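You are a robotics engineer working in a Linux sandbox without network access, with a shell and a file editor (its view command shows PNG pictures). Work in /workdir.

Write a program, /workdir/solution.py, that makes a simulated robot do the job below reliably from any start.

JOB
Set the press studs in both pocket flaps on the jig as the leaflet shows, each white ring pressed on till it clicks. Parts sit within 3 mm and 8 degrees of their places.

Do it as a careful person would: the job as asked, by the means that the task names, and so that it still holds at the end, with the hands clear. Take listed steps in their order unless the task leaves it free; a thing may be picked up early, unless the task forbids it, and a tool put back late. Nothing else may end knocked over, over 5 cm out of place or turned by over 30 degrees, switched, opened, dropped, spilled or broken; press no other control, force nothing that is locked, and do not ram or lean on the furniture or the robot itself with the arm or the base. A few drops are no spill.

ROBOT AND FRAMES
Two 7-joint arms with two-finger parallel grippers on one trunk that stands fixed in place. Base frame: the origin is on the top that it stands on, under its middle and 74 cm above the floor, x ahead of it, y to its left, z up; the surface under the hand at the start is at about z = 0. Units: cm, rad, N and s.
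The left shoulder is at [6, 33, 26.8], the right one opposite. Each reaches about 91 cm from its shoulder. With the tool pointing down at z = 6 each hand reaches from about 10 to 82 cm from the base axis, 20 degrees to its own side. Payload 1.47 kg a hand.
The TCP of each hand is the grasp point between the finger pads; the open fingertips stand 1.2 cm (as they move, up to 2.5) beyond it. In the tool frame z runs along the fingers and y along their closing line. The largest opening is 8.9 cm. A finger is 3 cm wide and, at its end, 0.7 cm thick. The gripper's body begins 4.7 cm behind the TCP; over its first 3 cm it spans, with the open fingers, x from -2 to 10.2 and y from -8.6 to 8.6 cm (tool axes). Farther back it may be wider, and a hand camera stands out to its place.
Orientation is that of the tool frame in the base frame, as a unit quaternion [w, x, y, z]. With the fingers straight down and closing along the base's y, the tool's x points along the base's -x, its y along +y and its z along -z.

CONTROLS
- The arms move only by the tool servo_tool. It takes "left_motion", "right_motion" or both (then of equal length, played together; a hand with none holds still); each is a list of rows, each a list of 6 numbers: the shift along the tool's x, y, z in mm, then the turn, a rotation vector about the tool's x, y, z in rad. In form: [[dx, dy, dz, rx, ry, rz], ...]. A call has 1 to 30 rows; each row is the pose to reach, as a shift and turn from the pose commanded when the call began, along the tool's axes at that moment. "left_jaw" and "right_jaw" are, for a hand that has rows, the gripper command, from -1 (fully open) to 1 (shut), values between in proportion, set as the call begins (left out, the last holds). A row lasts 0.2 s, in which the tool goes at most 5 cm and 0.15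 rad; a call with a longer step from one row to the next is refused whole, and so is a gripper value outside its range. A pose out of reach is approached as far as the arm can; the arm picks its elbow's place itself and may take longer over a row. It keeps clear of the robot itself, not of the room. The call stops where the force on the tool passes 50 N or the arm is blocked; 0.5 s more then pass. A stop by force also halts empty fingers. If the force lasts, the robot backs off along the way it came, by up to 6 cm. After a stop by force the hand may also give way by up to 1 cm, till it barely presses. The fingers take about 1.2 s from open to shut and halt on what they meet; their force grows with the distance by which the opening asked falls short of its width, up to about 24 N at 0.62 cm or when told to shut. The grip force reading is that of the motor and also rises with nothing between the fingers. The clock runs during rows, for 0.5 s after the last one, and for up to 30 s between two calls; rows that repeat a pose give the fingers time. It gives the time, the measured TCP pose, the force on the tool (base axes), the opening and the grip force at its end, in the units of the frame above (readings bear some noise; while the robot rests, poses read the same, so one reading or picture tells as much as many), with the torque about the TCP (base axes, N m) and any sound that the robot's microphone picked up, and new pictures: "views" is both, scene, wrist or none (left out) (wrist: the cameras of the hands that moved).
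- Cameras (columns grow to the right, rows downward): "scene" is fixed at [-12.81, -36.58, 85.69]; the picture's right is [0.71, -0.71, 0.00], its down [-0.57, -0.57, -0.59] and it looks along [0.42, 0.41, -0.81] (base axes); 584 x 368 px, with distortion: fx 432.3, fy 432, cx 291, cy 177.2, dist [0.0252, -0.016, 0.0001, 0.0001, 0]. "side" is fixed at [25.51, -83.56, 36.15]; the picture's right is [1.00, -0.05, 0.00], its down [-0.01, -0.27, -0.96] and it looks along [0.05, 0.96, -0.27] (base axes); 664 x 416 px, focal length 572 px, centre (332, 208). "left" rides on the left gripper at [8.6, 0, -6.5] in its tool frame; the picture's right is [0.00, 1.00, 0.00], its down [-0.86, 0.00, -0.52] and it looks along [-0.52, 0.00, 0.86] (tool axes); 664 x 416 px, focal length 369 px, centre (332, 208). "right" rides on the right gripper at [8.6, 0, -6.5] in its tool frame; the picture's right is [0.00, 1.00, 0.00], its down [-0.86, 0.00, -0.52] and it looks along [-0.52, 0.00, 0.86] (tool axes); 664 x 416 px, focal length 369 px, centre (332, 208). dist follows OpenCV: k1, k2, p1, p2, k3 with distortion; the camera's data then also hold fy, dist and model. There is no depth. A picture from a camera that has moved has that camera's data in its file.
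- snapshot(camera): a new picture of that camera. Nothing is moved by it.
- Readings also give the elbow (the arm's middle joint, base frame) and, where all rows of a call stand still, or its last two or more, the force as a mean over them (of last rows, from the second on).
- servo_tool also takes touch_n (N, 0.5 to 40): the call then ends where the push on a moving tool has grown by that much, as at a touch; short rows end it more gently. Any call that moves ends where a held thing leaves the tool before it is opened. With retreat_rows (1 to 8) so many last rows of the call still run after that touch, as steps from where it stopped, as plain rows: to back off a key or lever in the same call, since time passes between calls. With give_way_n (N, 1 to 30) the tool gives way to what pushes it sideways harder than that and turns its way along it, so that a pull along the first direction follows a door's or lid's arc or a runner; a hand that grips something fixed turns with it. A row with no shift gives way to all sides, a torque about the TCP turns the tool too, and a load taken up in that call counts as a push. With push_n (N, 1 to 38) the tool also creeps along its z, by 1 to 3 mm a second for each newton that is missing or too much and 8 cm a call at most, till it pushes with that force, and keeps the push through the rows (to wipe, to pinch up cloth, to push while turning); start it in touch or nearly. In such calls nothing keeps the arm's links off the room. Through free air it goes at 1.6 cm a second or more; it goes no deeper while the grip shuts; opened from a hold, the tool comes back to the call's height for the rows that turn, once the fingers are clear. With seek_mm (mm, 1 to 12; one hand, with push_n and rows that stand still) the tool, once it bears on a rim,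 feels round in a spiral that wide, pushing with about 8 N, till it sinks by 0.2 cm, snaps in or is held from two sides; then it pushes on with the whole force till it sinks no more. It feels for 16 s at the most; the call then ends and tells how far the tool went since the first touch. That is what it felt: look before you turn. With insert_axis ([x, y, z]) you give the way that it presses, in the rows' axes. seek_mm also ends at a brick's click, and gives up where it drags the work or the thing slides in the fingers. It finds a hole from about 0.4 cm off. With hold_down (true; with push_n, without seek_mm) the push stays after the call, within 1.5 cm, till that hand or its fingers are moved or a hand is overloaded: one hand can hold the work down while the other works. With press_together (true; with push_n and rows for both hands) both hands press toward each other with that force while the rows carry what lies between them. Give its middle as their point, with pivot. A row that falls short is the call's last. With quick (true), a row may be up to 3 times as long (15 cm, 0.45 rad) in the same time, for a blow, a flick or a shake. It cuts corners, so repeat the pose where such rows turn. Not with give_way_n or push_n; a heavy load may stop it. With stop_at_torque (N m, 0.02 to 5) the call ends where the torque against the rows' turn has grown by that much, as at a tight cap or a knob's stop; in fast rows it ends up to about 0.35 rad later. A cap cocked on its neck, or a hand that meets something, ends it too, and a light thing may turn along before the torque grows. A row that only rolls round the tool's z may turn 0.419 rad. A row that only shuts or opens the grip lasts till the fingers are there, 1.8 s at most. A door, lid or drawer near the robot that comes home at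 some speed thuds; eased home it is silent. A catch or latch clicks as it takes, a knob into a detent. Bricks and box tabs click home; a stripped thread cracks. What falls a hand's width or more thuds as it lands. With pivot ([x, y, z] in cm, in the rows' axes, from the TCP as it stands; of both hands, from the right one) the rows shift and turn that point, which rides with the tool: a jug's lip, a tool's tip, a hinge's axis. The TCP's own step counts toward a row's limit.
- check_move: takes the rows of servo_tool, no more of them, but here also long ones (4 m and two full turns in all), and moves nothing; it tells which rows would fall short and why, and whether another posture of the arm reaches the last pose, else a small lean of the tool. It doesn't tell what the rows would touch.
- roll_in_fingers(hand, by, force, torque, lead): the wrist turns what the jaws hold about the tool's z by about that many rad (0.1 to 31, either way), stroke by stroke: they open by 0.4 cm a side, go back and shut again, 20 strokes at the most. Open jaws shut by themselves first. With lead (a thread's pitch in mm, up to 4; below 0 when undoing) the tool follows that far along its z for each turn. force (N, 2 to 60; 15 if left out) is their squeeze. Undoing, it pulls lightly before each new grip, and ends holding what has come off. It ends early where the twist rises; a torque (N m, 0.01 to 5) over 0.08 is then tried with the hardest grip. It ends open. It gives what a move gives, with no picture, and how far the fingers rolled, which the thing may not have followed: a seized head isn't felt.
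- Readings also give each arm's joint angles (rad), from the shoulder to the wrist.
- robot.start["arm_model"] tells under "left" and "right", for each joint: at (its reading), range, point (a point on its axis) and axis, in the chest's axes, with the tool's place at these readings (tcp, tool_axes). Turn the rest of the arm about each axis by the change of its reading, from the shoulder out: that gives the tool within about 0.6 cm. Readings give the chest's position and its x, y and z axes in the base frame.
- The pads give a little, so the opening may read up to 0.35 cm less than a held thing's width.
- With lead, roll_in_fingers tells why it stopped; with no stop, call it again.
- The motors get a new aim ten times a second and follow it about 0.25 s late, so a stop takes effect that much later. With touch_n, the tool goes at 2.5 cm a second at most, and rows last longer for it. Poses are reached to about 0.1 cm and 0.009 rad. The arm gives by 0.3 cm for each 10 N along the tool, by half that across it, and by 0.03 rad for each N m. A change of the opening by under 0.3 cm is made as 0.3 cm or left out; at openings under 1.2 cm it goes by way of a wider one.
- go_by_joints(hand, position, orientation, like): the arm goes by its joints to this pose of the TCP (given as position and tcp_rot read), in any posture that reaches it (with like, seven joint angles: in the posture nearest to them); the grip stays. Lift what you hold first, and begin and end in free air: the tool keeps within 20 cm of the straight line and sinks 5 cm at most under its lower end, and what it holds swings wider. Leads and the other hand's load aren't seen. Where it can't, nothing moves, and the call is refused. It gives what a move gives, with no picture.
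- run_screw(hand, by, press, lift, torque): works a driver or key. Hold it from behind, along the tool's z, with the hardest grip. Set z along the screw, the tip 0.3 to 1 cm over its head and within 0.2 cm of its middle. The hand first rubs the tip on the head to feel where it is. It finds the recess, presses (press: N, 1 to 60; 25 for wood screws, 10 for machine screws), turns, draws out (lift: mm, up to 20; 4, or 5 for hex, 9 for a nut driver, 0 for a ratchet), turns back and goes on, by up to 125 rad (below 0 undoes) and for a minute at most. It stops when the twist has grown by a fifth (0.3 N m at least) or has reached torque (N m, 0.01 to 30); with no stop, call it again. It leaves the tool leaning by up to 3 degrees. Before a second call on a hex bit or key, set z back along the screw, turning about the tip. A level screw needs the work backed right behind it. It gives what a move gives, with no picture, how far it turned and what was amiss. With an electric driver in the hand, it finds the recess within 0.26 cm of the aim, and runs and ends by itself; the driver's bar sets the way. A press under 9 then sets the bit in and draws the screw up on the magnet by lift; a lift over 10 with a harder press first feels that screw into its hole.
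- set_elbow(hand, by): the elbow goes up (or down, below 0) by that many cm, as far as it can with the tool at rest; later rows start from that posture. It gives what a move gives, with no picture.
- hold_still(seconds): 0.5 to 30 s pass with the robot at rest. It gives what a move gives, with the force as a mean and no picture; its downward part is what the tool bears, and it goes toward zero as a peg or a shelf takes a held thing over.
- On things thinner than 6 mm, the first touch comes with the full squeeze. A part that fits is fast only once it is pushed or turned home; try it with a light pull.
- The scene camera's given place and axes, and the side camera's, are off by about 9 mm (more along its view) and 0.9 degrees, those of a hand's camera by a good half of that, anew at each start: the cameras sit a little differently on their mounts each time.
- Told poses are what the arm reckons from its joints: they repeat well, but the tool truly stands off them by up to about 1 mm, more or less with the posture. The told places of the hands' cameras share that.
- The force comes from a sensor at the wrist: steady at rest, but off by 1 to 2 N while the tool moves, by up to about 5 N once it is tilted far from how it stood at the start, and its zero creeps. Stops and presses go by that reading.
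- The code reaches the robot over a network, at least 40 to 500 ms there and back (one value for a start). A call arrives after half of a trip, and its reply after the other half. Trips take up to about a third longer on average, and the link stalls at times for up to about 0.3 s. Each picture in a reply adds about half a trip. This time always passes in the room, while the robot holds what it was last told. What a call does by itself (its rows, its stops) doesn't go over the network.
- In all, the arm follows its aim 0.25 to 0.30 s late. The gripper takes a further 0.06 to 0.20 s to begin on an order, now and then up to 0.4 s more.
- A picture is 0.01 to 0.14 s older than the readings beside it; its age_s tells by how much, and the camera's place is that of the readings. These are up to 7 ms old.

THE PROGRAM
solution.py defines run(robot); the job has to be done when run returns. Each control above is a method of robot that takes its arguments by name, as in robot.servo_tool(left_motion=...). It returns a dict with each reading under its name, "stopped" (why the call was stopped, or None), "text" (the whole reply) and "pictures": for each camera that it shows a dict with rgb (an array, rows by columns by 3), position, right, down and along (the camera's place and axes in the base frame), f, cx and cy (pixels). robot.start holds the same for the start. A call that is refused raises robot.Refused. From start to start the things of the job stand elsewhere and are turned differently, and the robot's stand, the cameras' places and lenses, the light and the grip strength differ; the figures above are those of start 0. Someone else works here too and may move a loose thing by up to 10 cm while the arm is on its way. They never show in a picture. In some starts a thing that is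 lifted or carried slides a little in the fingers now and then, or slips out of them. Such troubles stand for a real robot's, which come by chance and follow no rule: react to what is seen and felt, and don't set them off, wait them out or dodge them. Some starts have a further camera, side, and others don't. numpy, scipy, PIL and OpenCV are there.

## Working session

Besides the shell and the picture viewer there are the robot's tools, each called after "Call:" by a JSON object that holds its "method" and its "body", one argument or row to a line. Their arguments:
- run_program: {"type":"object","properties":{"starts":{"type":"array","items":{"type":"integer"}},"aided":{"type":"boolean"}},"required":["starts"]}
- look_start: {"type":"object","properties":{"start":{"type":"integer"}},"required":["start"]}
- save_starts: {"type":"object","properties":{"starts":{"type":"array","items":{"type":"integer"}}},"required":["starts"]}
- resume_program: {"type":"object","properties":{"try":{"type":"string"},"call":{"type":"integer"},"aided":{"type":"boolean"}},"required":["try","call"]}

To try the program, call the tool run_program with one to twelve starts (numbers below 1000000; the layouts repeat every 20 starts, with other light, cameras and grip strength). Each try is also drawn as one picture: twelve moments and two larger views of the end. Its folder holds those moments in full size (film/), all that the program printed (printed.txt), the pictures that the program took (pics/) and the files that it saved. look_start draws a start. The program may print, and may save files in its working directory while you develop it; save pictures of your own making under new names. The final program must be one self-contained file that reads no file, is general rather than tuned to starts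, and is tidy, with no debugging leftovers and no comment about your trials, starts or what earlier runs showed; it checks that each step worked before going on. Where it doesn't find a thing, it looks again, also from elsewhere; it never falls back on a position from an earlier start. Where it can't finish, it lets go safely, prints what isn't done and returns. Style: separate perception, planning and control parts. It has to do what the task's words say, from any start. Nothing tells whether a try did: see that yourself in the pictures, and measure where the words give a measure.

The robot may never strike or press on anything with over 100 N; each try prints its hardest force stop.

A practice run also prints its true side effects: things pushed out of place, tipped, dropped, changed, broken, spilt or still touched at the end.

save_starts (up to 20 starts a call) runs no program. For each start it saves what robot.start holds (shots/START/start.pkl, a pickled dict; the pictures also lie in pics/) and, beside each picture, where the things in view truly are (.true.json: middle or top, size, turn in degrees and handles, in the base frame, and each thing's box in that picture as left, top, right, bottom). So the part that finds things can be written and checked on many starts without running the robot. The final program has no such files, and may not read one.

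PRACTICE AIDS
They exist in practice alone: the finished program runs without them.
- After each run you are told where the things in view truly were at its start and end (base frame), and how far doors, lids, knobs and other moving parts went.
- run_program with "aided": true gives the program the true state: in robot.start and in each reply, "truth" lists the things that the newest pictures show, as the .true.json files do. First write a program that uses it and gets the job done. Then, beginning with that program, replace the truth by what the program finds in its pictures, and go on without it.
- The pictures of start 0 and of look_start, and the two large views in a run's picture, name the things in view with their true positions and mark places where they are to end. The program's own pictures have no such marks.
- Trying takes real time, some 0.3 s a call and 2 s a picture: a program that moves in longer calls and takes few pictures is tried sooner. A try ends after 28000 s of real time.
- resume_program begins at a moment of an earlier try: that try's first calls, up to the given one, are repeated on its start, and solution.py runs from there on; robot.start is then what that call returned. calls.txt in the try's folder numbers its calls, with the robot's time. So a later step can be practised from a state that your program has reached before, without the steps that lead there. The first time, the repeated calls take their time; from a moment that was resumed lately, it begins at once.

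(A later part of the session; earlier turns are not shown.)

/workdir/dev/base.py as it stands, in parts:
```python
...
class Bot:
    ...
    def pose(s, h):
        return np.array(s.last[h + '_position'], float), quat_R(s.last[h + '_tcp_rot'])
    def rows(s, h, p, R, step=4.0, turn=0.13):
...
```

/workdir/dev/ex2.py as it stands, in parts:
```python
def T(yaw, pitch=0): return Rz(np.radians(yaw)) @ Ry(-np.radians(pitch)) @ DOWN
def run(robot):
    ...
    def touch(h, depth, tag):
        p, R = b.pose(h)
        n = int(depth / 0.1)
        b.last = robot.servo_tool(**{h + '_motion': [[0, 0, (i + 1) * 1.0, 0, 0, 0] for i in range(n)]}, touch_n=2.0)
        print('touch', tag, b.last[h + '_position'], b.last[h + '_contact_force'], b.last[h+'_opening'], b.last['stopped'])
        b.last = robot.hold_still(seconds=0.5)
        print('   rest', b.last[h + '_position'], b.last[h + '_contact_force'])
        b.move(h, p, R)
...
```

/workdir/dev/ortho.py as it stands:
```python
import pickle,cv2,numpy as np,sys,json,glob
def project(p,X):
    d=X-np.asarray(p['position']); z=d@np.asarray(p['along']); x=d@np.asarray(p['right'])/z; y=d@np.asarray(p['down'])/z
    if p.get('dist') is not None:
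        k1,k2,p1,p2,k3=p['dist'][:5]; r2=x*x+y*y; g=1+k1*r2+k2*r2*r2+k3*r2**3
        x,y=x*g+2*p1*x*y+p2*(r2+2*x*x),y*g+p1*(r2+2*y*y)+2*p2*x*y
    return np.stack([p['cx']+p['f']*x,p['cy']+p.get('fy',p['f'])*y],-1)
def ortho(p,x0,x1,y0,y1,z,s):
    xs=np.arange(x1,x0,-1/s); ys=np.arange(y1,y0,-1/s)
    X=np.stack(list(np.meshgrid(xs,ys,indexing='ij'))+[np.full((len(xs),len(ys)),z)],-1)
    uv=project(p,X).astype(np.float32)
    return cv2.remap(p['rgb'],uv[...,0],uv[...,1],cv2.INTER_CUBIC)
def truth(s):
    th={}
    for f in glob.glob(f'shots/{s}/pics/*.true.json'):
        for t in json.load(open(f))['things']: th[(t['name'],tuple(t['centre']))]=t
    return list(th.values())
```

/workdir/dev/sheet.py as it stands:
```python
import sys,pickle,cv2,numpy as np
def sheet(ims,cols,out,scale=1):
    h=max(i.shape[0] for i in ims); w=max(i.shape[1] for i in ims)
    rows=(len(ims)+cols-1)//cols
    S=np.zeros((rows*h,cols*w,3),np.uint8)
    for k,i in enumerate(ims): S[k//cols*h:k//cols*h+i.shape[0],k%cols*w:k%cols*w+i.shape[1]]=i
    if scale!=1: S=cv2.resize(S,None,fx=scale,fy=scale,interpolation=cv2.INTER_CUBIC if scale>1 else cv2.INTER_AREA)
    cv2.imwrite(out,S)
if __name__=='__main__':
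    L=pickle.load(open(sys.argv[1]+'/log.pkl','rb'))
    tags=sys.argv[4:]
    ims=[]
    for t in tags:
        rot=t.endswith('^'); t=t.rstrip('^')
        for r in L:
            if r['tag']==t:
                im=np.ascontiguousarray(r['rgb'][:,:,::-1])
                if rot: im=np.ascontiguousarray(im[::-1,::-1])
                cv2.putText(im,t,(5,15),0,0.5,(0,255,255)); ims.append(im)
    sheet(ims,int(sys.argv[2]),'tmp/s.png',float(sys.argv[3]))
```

View /workdir/tmp/s1.png

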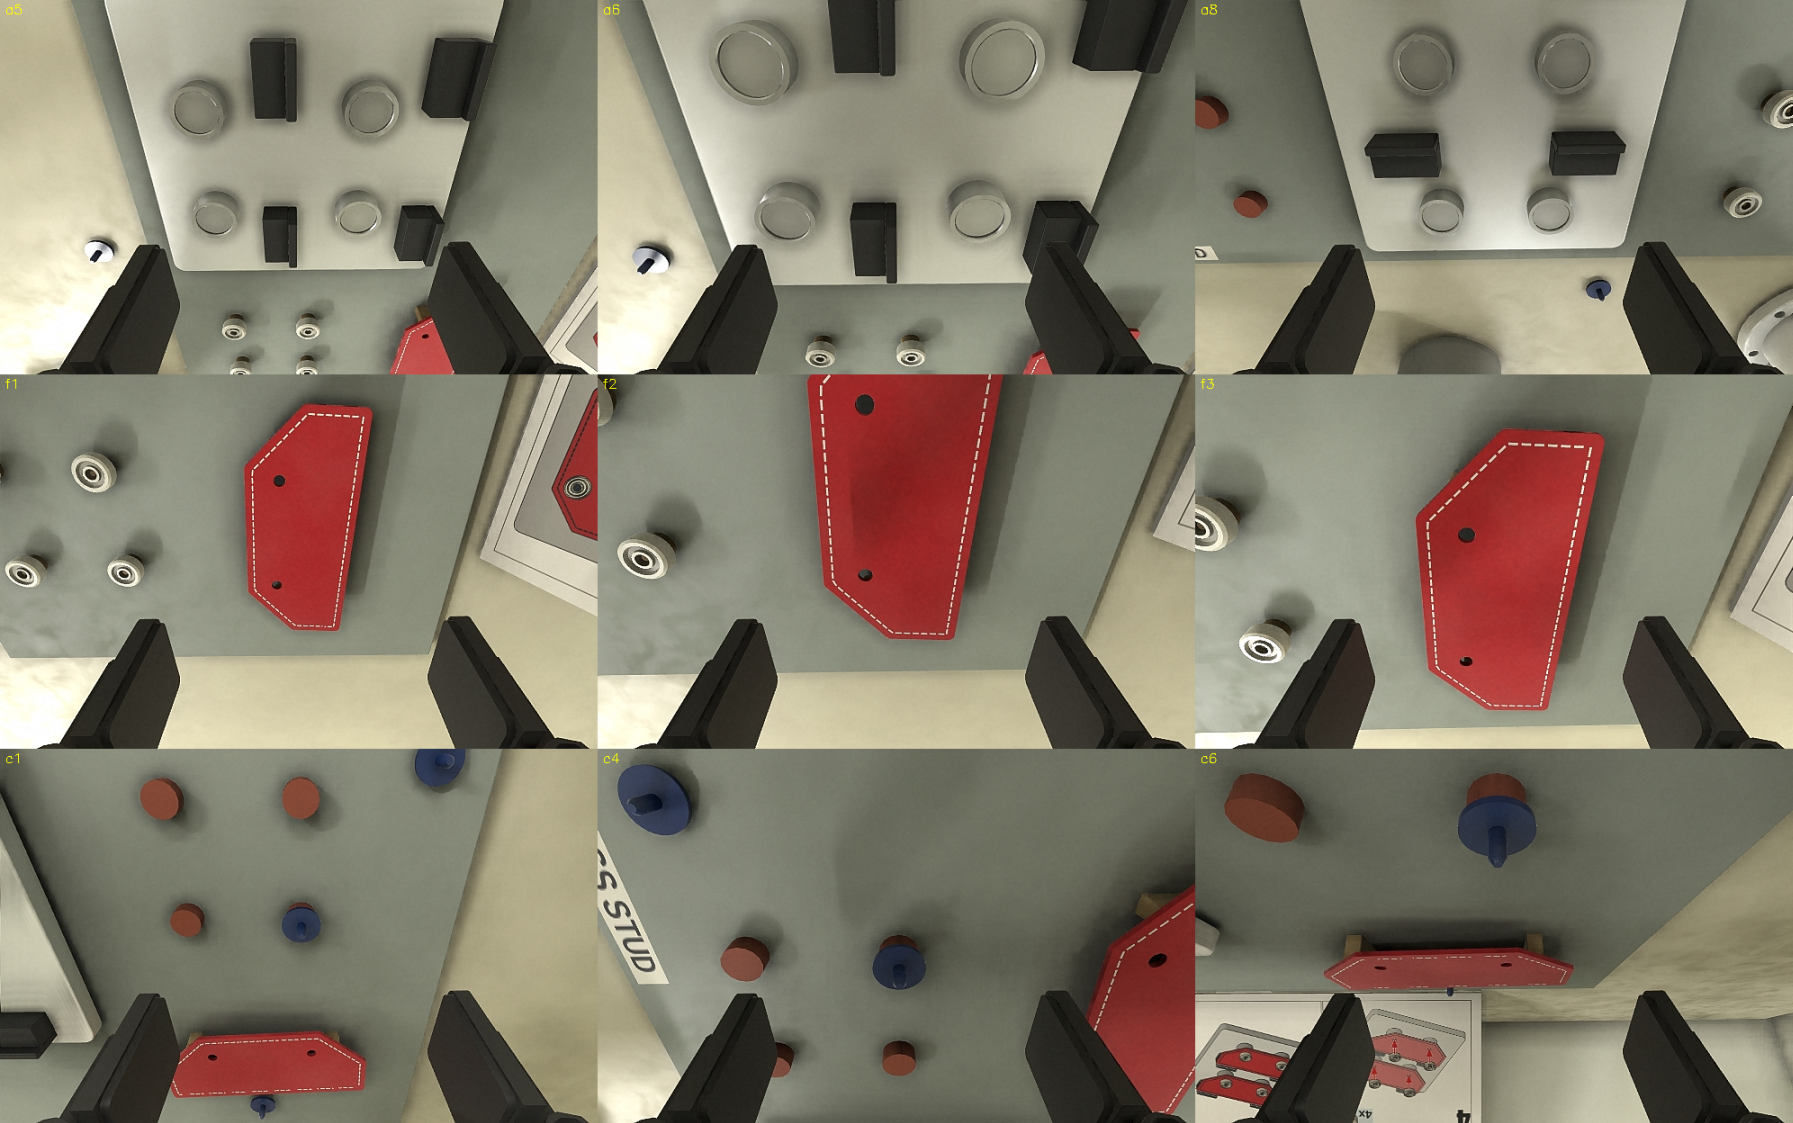

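View /workdir/tmp/s.png

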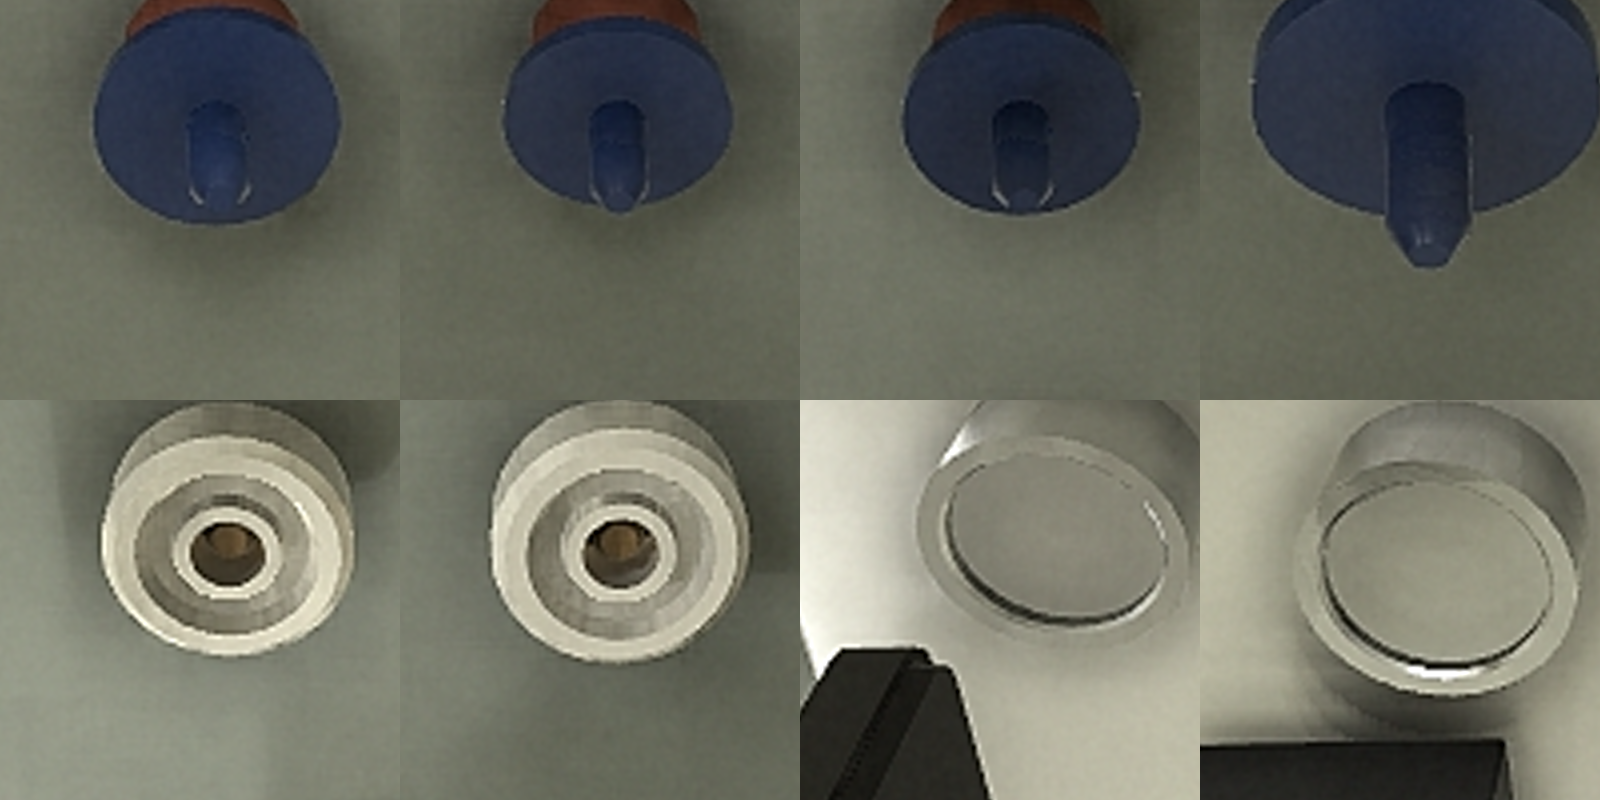

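```bash
cd /workdir && python3 -c "
import sys; sys.path.insert(0,'dev')
from ortho import *
from sheet import sheet
L={r['tag']:r for r in pickle.load(open('runs/003_start0/log.pkl','rb'))}
ims=[]
def grid(im,x1,y1,s):
    for k in range(int(im.shape[0]/s)+1):
        cv2.line(im,(0,int(k*s)),(8,int(k*s)),(0,255,0)); cv2.putText(im,'%.1f'%(x1-k),(8,int(k*s)+4),0,.33,(0,255,255))
    for k in range(int(im.shape[1]/s)+1):
        cv2.line(im,(int(k*s),0),(int(k*s),8),(0,255,0)); cv2.putText(im,'%.1f'%(y1-k),(int(k*s)-10,20),0,.33,(0,255,255))
    return im
ims.append(grid(ortho(L['a1'],16.2,36.2,-14.5,5.5,3.5,40)[:,:,::-1].copy(),36.2,5.5,40))
ims.append(grid(ortho(L['f3'],27.2,47.2,-33.5,-13.5,2.55,40)[:,:,::-1].copy(),47.2,-13.5,40))
sheet(ims,2,'tmp/s.png')
"
```

```text
(no output)
```

View /workdir/tmp/s.png

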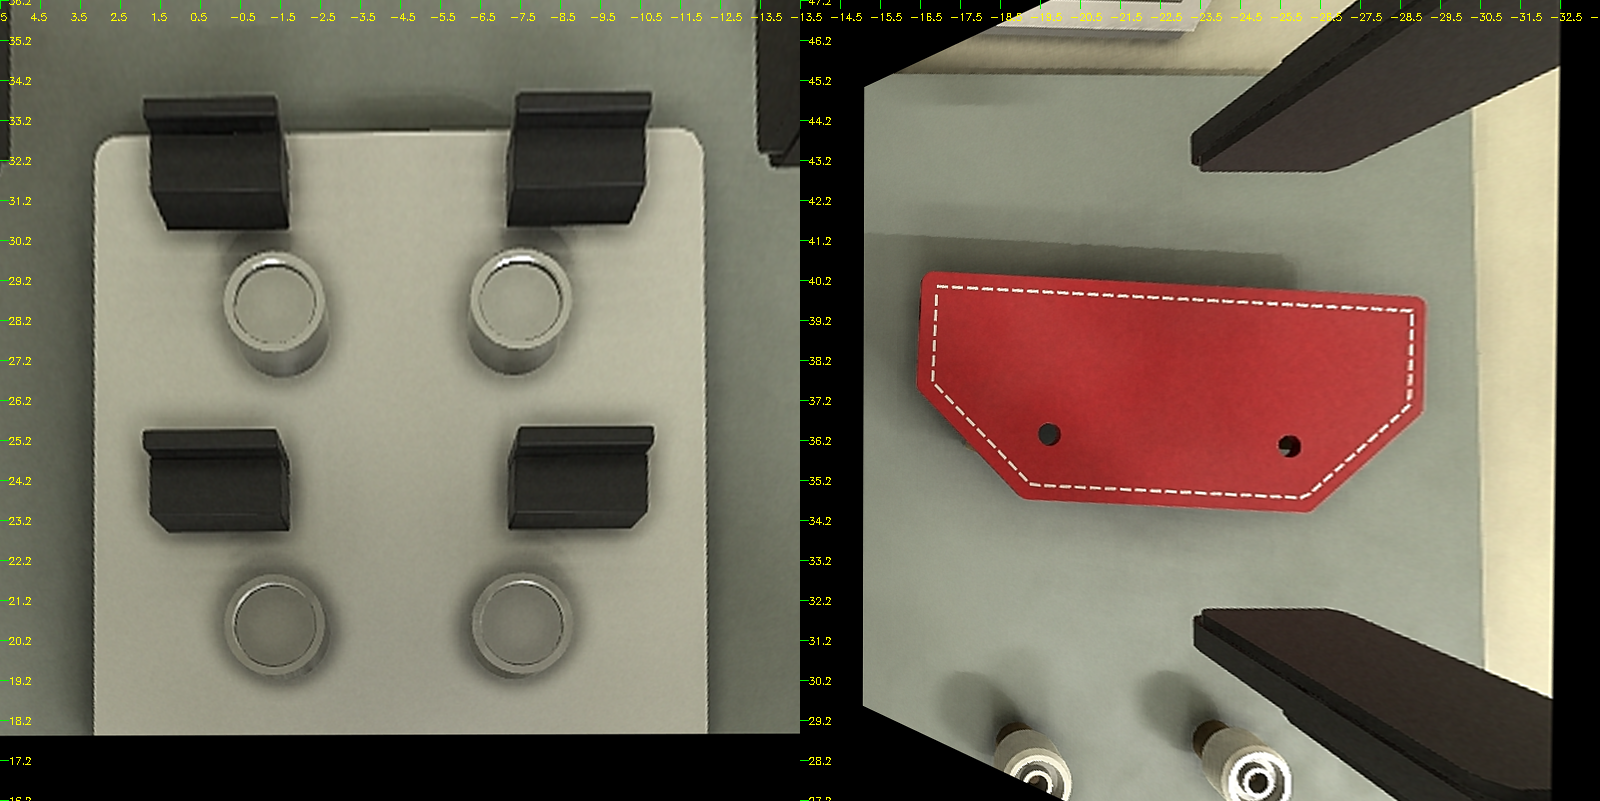

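```bash
cd /workdir && cat > dev/geo.py <<'EOF'
import pickle, cv2, numpy as np, sys
from scipy.spatial.transform import Rotation as Rot
from scipy.optimize import least_squares
from scipy.ndimage import map_coordinates, gaussian_filter1d
def Rz(a): return Rot.from_rotvec([0, 0, a]).as_matrix()
def quat_R(q): return Rot.from_quat([q[1], q[2], q[3], q[0]]).as_matrix()
def ext(w): return np.interp(w,[0,.8,2,3.1,4.4,5.8,7.3,8.9],[2.43,2.49,2.5,2.45,2.35,2.13,1.76,1.23])
def box(x0,x1,y0,y1,z0,z1): return np.array([[x,y,z] for x in(x0,x1) for y in(y0,y1) for z in(z0,z1)],float)
def circle(r,z,c=(0,0),n=36):
    a=np.arange(n)*2*np.pi/n; return np.c_[c[0]+r*np.cos(a),c[1]+r*np.sin(a),np.full(n,z)]
def lathe(prof,c=(0,0)): return np.vstack([circle(r,z,c) for r,z in prof])
class View:
    def __init__(s,rec):
        s.rec=rec; s.p0=np.array(rec['position']); A=np.array([rec['right'],rec['down'],rec['along']]); U,_,V=np.linalg.svd(A); s.A0=U@V
        s.f=rec['f']; s.c=np.array([rec['cx']-.5,rec['cy']-.5]); s.set(np.zeros(6))
        L=np.log(rec['rgb'].astype(np.float32)+8)
        s.ch={'lum':L.mean(2),'red':L[...,0]-L[...,1],'blue':L[...,2]-(L[...,0]+L[...,1])/2}
        s.ch['lin']=rec['rgb'].astype(np.float32).mean(2)/100
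        h=rec['cam']; s.tp=np.array(rec['read'][h+'_position']); s.tR=quat_R(rec['read'][h+'_tcp_rot']); s.w=rec['read'][h+'_opening']
        s.mask=np.zeros(rec['rgb'].shape[:2],np.uint8)
        for sg in(-1,1):
            e=ext(s.w)
            for B in (box(-1.8,1.8,sg*(s.w/2-.5),sg*(s.w/2+1.2),-2,e+.5),box(-1.8,1.8,sg*(s.w/2),sg*(s.w/2+2.6),-3,e-2.5)):
                cv2.fillConvexPoly(s.mask,cv2.convexHull(s.proj(s.tp+B@s.tR.T).astype(np.int32)),1)
    def set(s,m):
        s.p=s.p0+m[:3]@s.A0; s.A=Rot.from_rotvec(m[3:6]).as_matrix()@s.A0
    def proj(s,X):
        d=(X-s.p)@s.A.T; return s.c+s.f*d[...,:2]/d[...,2:]
def outline(v,solids,marks,step=3,occl=(),usemask=True):
    """returns ia, ib, t, normals, is_mark in the stacked vertex array"""
    V=np.vstack(list(solids)+list(marks)); uv=v.proj(V); out=[]; o=0; hulls=[]; loops=[]
    for k,S in enumerate(list(solids)+list(marks)):
        idx=o+cv2.convexHull(uv[o:o+len(S)].astype(np.float32),returnPoints=False)[:,0]; o+=len(S); loops.append(idx)
        if k<len(solids): hulls.append(uv[idx].astype(np.float32))
    hulls+=[cv2.convexHull(v.proj(S).astype(np.float32))[:,0] for S in occl]
    for k,idx in enumerate(loops):
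        P=uv[idx]; E=np.roll(P,-1,0)-P; l=np.linalg.norm(E,axis=1); cum=np.r_[0,np.cumsum(l)]
        for d in np.arange(step/2,cum[-1],step):
            j=np.searchsorted(cum,d)-1; t=(d-cum[j])/l[j]; q=P[j]+t*E[j]
            if l[j]>12 and min(t,1-t)*l[j]<4: continue
            n=np.array([E[j,1],-E[j,0]])/l[j]
            if n@(q-P.mean(0))<0: n=-n
            if not(6<q[0]<657 and 6<q[1]<409) or (usemask and v.mask[int(q[1]),int(q[0])]): continue
            if any(i!=k and (k<len(solids) or i>=len(solids)) and cv2.pointPolygonTest(H,tuple(map(float,q+n)),True)>-.5 for i,H in enumerate(hulls)): continue
            out.append((idx[j],idx[(j+1)%len(idx)],t,n[0],n[1],k))
    return np.array(out).reshape(-1,6)
def pts(V,O): 
    return V[O[:,0].astype(int)]*(1-O[:,2:3])+V[O[:,1].astype(int)]*O[:,2:3]
def edges(img,uv,n,pol,reach):
    s=np.arange(-reach-1,reach+1.01,.25); t=np.c_[-n[:,1],n[:,0]]
    P=uv[:,None,None]+n[:,None,None]*s[None,:,None,None]+t[:,None,None]*np.array([-1,0,1.])[None,None,:,None]
    pr=map_coordinates(img,[P[...,1],P[...,0]],order=1,mode='nearest').mean(2)
    g=gaussian_filter1d(pr,2.5,axis=1,order=1,mode='nearest')*4
    g=np.where(pol[:,None]==0,abs(g),g*pol[:,None])
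    k=np.argmax(g[:,4:-4],1)+4; r=np.arange(len(k)); a,b,c=g[r,k-1],g[r,k],g[r,k+1]
    return s[k]+.25*np.clip(.5*(a-c)/np.minimum(a-2*b+c,-1e-9),-1,1),b
def draw(v,sets,sc=2):
    im=cv2.resize(v.rec['rgb'][:,:,::-1],None,fx=sc,fy=sc,interpolation=cv2.INTER_CUBIC)
    for uv in sets:
        for q in uv: cv2.circle(im,(int(round((q[0]+.5)*sc-.5)),int(round((q[1]+.5)*sc-.5))),0,(0,255,0),-1)
    return im
EOF
cat > dev/ba1.py <<'EOF'
from geo import *
from sheet import sheet
L={r['tag']:r for r in pickle.load(open('runs/003_start0/log.pkl','rb'))}
vs=[View(L['a%d'%i]) for i in range(0,9)]
P=dict(x=26.2,y=-4.5,yaw=0,m0=0,m1=0,m2=0,m3=0,m4=0,m5=0,dx0=-5.6,pitch=8.3,dy=3.2,dz=3.5,ro=1.35,ri=1.08,rx0=2.8,rx1=4.4,rx2=4.9,ry0=2.9,ry1=6.3,rz=3.5,sz=4.15,pz=2.3,px0=-8.8,px1=8.4,py=8.5,pe=2.2)
def model(P):
    R=Rz(P['yaw']); T=lambda V:V@R.T+[P['x'],P['y'],0]
    G=[]
    for i in(0,1):
        for s in(-1,1):
            x=P['dx0']+i*P['pitch']
            G.append(([T(box(x+P['rx0'],x+P['rx1'],s*P['ry0'],s*P['ry1'],P['pz'],P['rz'])),T(box(x+P['rx1'],x+P['rx2'],s*P['ry0'],s*P['ry1'],P['pz'],P['sz']))],[],'lin',1))
            G.append(([],[T(circle(P['ro'],P['dz'],(x,s*P['dy'])))],'lum',0))
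    return G
def solve(P,free,vs,model,reaches):
  for reach in reaches:
    obs=[]
    m=np.array([P['m%d'%i] for i in range(6)]); G=model(P)
    for v in vs:
        v.set(m)
        for gi,(so,ma,ch,pol) in enumerate(G):
            if pol==0 and reach>3: continue
            O=outline(v,so,ma)
            if not len(O): continue
            uv=v.proj(pts(np.vstack(so+ma),O)); off,st=edges(v.ch[ch],uv,O[:,3:5],np.full(len(O),pol),reach)
            ok=st>0.02; obs.append((v,gi,O[ok],(uv+O[:,3:5]*off[:,None])[ok]))
    def res(x):
        Q=dict(P); Q.update(zip(free,x)); G=model(Q); m=np.array([Q['m%d'%i] for i in range(6)])
        for v in vs: v.set(m)
        VV=[np.vstack(g[0]+g[1]) for g in G]
        return np.concatenate([((v.proj(pts(VV[gi],O))-q)*O[:,3:5]).sum(1) for v,gi,O,q in obs])
    r=least_squares(res,[P[k] for k in free],loss='cauchy',f_scale=max(.4,reach/5),max_nfev=15); P.update(zip(free,r.x)); res(r.x)
    print(reach,len(r.fun),np.median(abs(r.fun)).round(3))
  print({k:round(float(v),3) for k,v in P.items()})
  return obs
if __name__=='__main__':
    base=['x','y','yaw']+['m%d'%i for i in range(6)]
    solve(P,base,vs,model,[20,12,8])
    obs=solve(P,base+'pitch ry0 ry1 rx1 rx2 sz rz'.split(),vs,model,[8,5,4])
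    obs=solve(P,base+'pitch ry0 ry1 rx0 rx1 rx2 sz rz dy dz ro'.split(),vs,model,[3,3,2,2])
    pickle.dump(P,open('tmp/P.pkl','wb'))
    G=model(P)
    sheet([draw(v,[v.proj(pts(np.vstack(G[gi][0]+G[gi][1]),O)) for w,gi,O,q in obs if w is v])[0:700,200:1100] for v in (vs[1],vs[3],vs[4],vs[6])],2,'tmp/s.png')
EOF
PYTHONPATH=dev python3 dev/ba1.py
```

```text
Traceback (most recent call last):
  File "/workdir/dev/ba1.py", line 1, in <module>
    from geo import *
  File "/workdir/dev/geo.py", line 1, in <module>
    import pickle, cv2, numpy as np, sys
ModuleNotFoundError: No module named 'cv2'
```

View /workdir/tmp/s.png

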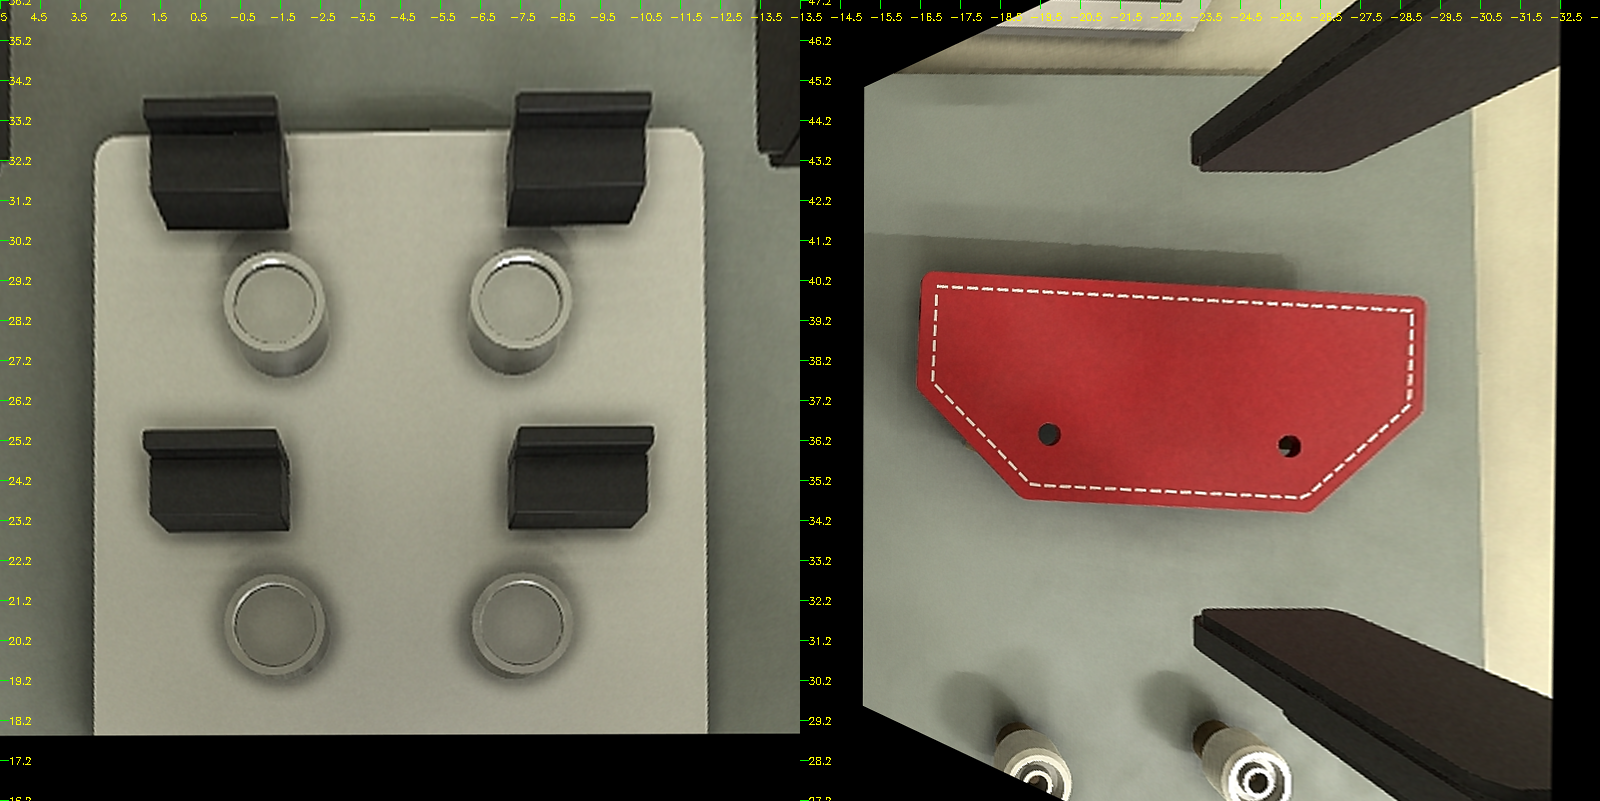

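```bash
cd /workdir && time python3 dev/ba1.py
```

```text
20 2158 1.768
12 2137 1.614
8 2135 1.524
{'x': 26.548, 'y': -4.501, 'yaw': -0.005, 'm0': -0.149, 'm1': 0.535, 'm2': -0.183, 'm3': -0.002, 'm4': -0.002, 'm5': -0.013, 'dx0': -5.6, 'pitch': 8.3, 'dy': 3.2, 'dz': 3.5, 'ro': 1.35, 'ri': 1.08, 'rx0': 2.8, 'rx1': 4.4, 'rx2': 4.9, 'ry0': 2.9, 'ry1': 6.3, 'rz': 3.5, 'sz': 4.15, 'pz': 2.3, 'px0': -8.8, 'px1': 8.4, 'py': 8.5, 'pe': 2.2}
8 2130 0.295
5 2071 0.273
4 2075 0.273
{'x': 26.623, 'y': -4.502, 'yaw': 0.001, 'm0': -0.258, 'm1': 0.405, 'm2': -0.282, 'm3': 0.006, 'm4': -0.008, 'm5': -0.008, 'dx0': -5.6, 'pitch': 8.374, 'dy': 3.2, 'dz': 3.5, 'ro': 1.35, 'ri': 1.08, 'rx0': 2.8, 'rx1': 4.325, 'rx2': 4.778, 'ry0': 3.005, 'ry1': 6.376, 'rz': 3.585, 'sz': 4.05, 'pz': 2.3, 'px0': -8.8, 'px1': 8.4, 'py': 8.5, 'pe': 2.2}
3 3994 0.284
3 3930 0.297
2 3882 0.267
2 3881 0.268
{'x': 26.633, 'y': -4.502, 'yaw': 0.002, 'm0': -0.254, 'm1': 0.396, 'm2': -0.273, 'm3': 0.006, 'm4': -0.008, 'm5': -0.007, 'dx0': -5.6, 'pitch': 8.37, 'dy': 3.19, 'dz': 3.474, 'ro': 1.298, 'ri': 1.08, 'rx0': 2.789, 'rx1': 4.317, 'rx2': 4.769, 'ry0': 3.004, 'ry1': 6.373, 'rz': 3.581, 'sz': 4.046, 'pz': 2.3, 'px0': -8.8, 'px1': 8.4, 'py': 8.5, 'pe': 2.2}
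real	0m3.774s
user	0m5.836s
sys	0m0.248s
```

View /workdir/tmp/s.png

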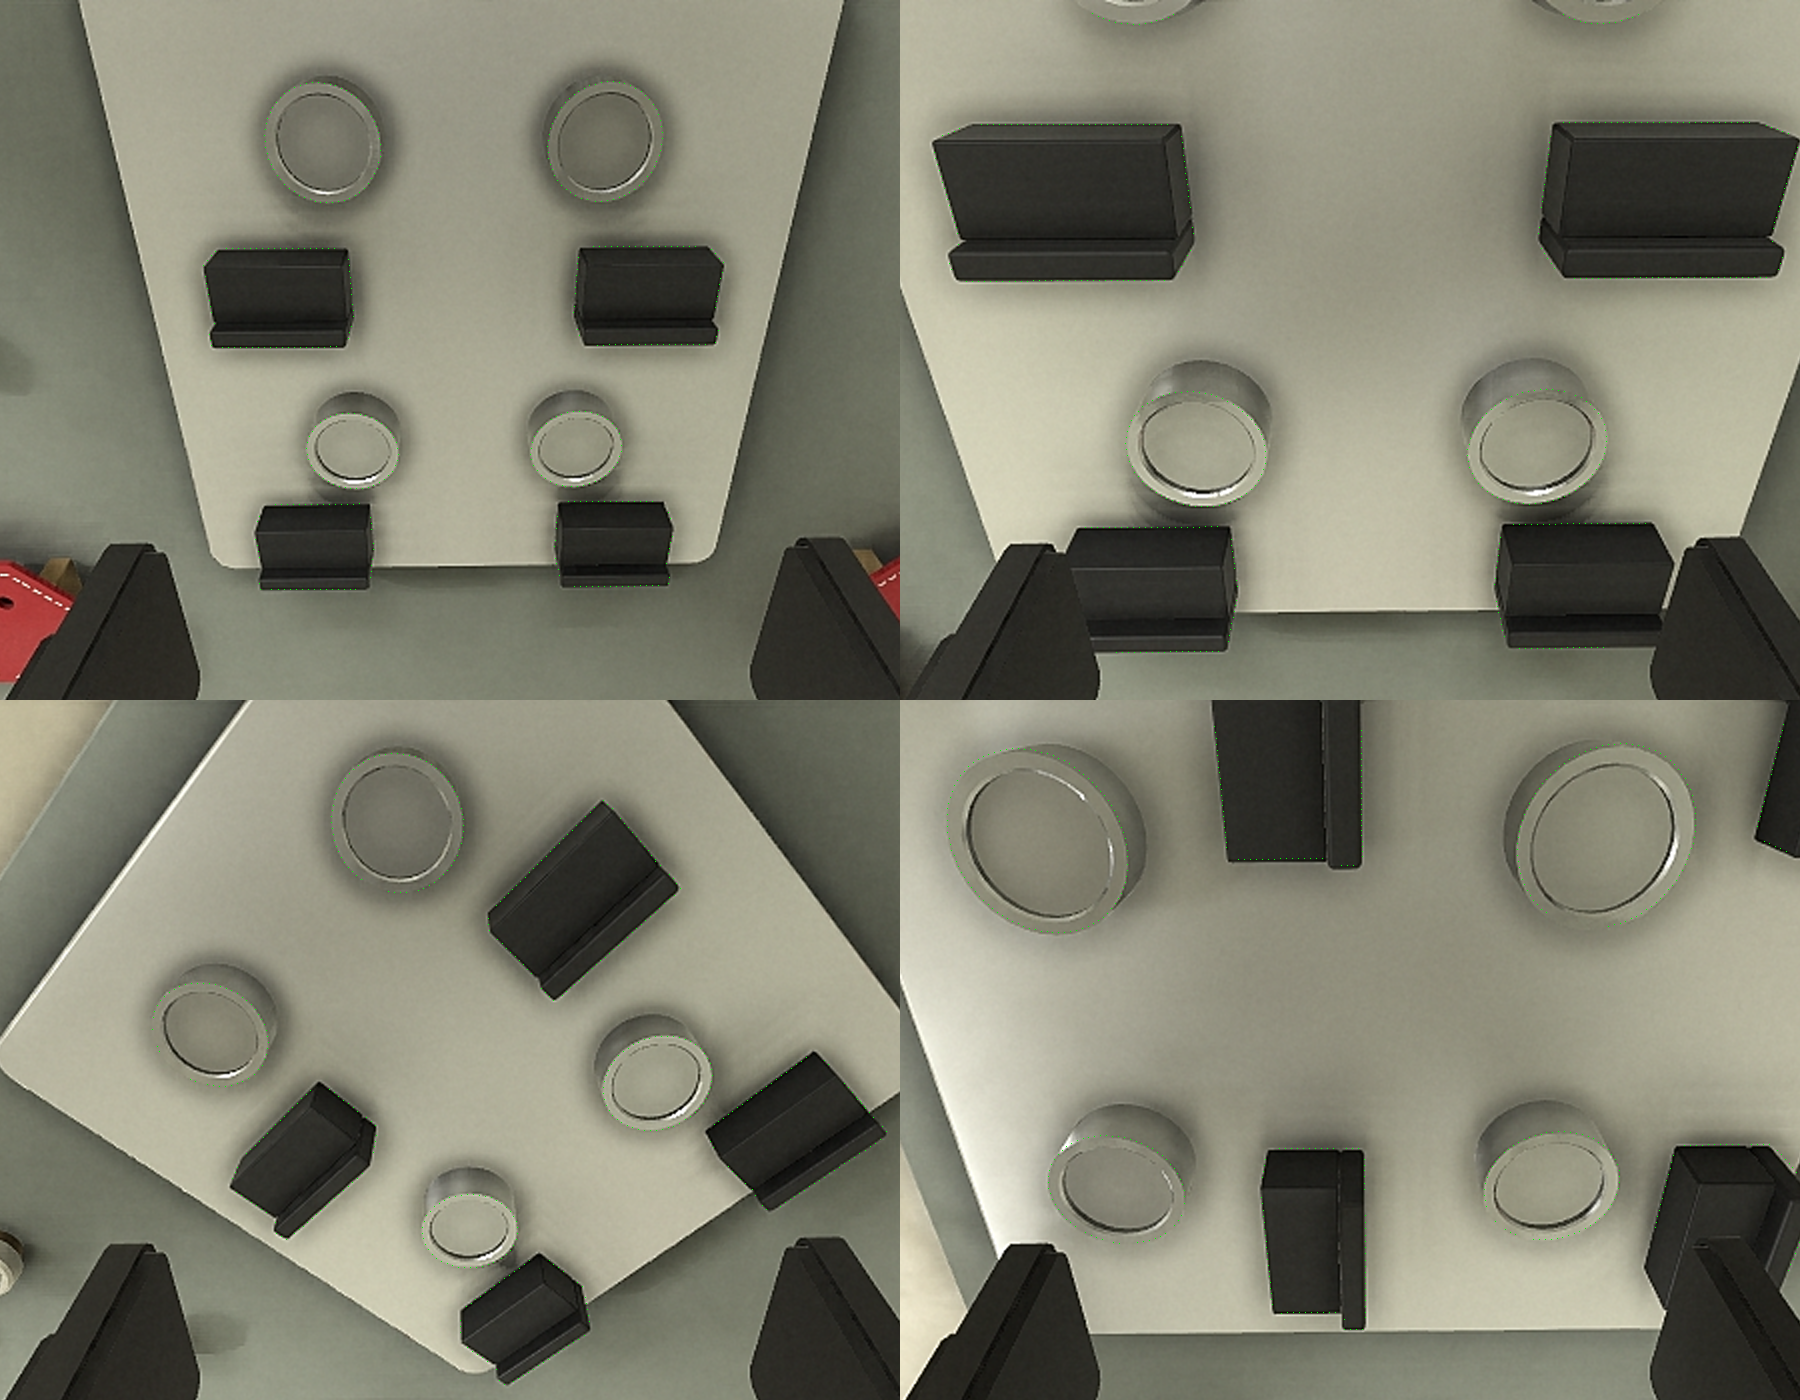

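```bash
cd /workdir && cat > dev/ba2.py <<'EOF'
from ba1 import *
P0=pickle.load(open('tmp/P.pkl','rb')); M={k:v for k,v in P0.items() if k[0]=='m'}
def crop(v,G,obs,X,sc=4,h=200):
    im=draw(v,[v.proj(pts(np.vstack(G[gi][0]+G[gi][1]),O)) for w,gi,O,q in obs if w is v],sc)
    u,w=((v.proj(np.array(X))+.5)*sc).astype(int); im=cv2.copyMakeBorder(im,h,h,h,h,0); return im[w:w+2*h,u:u+2*h]
ims=[]
print('FLAP')
def flap(P):
    R=Rz(P['yaw']); T=lambda V:V@R.T+[P['x'],P['y'],0]
    poly=np.array([[P['b'],P['w']],[P['b'],-P['w']],[P['s'],-P['w']],[P['f'],-P['c']],[P['f'],P['c']],[P['s'],P['w']]])
    S=np.vstack([np.c_[poly,np.full(6,z)] for z in(P['z']-P['t'],P['z'])])
    return [([T(S)],[],'red',-1),([],[T(circle(P['hr'],P['z'],(0,s*P['hy']))) for s in(-1,1)],'red',1)]
vs=[View(L[t]) for t in('f1','f2','f3','f4')]
P=dict(M,x=35.85,y=-23.45,yaw=-.05,b=4.3,w=6.6,s=1.3,f=-1.6,c=3.7,z=2.55,t=.24,hr=.3,hy=3.2)
solve(P,['x','y','yaw'],vs,flap,[10,6]); obs=solve(P,'x y yaw b w s f c z t hr hy'.split(),vs,flap,[5,3,3,2])
ims+=[crop(vs[2],flap(P),obs,[36,-20,2.5])]
print('CAP')
def cap(P):
    c=(P['x'],P['y']); z=P['z']
    return [([lathe([(P['r'],z),(P['r'],z+P['t'])],c),lathe([(P['pr'],z+P['t']),(P['pr'],z+P['ph']),(P['tr'],z+P['h'])],c)],[],'blue',-1)]
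vs=[View(L[t]) for t in('c1','c2','c3','c4','c5','c6')]
P=dict(M,x=26.7,y=17,z=1.7,r=1,t=.2,pr=.24,ph=1.1,tr=.1,h=1.4)
solve(P,['x','y','z'],vs,cap,[8,4]); obs=solve(P,'x y z r t pr ph h'.split(),vs,cap,[3,2,2])
ims+=[crop(vs[i],cap(P),obs,[26.7,17,2.2]) for i in(2,5)]
print('RING')
def ring(P):
    G=[]
    for c in((P['x'],P['y']),(P['x'],P['y']-6)):
        z=P['z']
        G+=[([lathe([(P['r'],z),(P['r'],z+P['h']-.08),(P['r']-.08,z+P['h'])],c)],[],'lum',-1),([],[circle(P['hr'],z+P['hz'],c)],'lum',1),([],[circle(P['gr'],z+P['h'],c)],'lum',1),([],[circle(P['br'],z+P['hz'],c)],'lum',-1)]
    return G
vs=[View(L[t]) for t in('r1','r2','f1','f2','f3')]
P=dict(M,x=26.7,y=-20,z=1.5,r=.95,h=.8,hr=.28,hz=.75,gr=.68,br=.4)
solve(P,['x','y','z'],vs,ring,[3,2]); obs=solve(P,'x y z r h hr hz gr br'.split(),vs,ring,[2,2,1.5])
ims+=[crop(vs[i],ring(P),obs,[26.7,-20,2]) for i in(0,1,4)]
print('PLATE')
def plate(P):
    R=Rz(P['yaw']); T=lambda V:V@R.T+[P['x'],P['y'],0]
    return [([],[T(box(P['a'],P['b'],-P['w'],P['w'],2.3,2.3)[::2])],'lum',-1)]
vs=[View(L['a%d'%i]) for i in range(0,9)]
P=dict(M,x=26.2,y=-4.5,yaw=0,a=-8.8,b=8.8,w=8.5); solve(P,['a','b','w','y','yaw'],vs,plate,[5,3])
print('PEG')
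def peg(P): return [([lathe([(P['r'],.9),(P['r'],P['z'])],(P['x']+a,P['y']+b))],[],'red',-1) for a,b in((0,0),(0,6),(6,0))]
vs=[View(L[t]) for t in('c1','c2','c3','c4','c5','c6')]
P=dict(M,x=20.7,y=11,z=1.7,r=.75); obs=solve(P,['x','y','z','r'],vs,peg,[5,3])
print('DIE inner')
def die(P): return [([],[circle(P['r'],P['z'],(P['x']+a,P['y']+b))],'lum',0) for a in(0,8.4) for b in(-3.2,3.2)]
vs=[View(L['a%d'%i]) for i in range(1,9)]
P=dict(M,x=21.03,y=-4.5,z=3.4,r=1.05); obs=solve(P,['x','y','z','r'],vs,die,[2,2])
P.update(z=3.5,r=1.08); ims+=[crop(vs[2],die(P),obs,[29.4,-7.7,3.4]),crop(vs[5],die(P),obs,[21,-7.7,3.4])]
sheet(ims,4,'tmp/s.png')
EOF
python3 dev/ba2.py | sed "s/'m[0-5]': [-0-9.]*, //g"
```

```text
FLAP
10 1165 1.658
6 1166 0.95
{'x': 35.875, 'y': -23.324, 'yaw': -0.052, 'b': 4.3, 'w': 6.6, 's': 1.3, 'f': -1.6, 'c': 3.7, 'z': 2.55, 't': 0.24, 'hr': 0.3, 'hy': 3.2}
5 1158 0.476
3 1146 0.38
3 1154 0.435
2 1150 0.385
{'x': 36.0, 'y': -23.392, 'yaw': -0.051, 'b': 4.147, 'w': 6.715, 's': 1.051, 'f': -1.713, 'c': 3.813, 'z': 2.577, 't': 0.026, 'hr': 0.236, 'hy': 3.166}
CAP
8 372 0.495
4 374 0.431
{'x': 26.73, 'y': 16.982, 'z': 1.813, 'r': 1.0, 't': 0.2, 'pr': 0.24, 'ph': 1.1, 'tr': 0.1, 'h': 1.4}
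3 372 0.294
2 364 0.292
2 361 0.307
{'x': 26.718, 'y': 16.984, 'z': 1.833, 'r': 0.983, 't': 0.201, 'pr': 0.088, 'ph': 1.216, 'tr': 0.1, 'h': 1.266}
RING
3 1069 0.414
2 1072 0.377
{'x': 26.737, 'y': -20.027, 'z': 1.432, 'r': 0.95, 'h': 0.8, 'hr': 0.28, 'hz': 0.75, 'gr': 0.68, 'br': 0.4}
2 1071 0.249
2 1066 0.258
1.5 1067 0.251
{'x': 26.737, 'y': -20.026, 'z': 1.516, 'r': 0.943, 'h': 0.707, 'hr': 0.275, 'hz': 0.671, 'gr': 0.69, 'br': 0.4}
PLATE
5 2492 0.622
3 2479 0.553
{'x': 26.2, 'y': -4.486, 'yaw': 0.002, 'a': -8.681, 'b': 8.67, 'w': 8.397}
PEG
5 678 0.392
3 719 0.392
{'x': 20.755, 'y': 10.993, 'z': 1.64, 'r': 0.8}
DIE inner
2 1416 0.492
2 1441 0.528
{'x': 21.008, 'y': -4.514, 'z': 3.348, 'r': 1.067}
```

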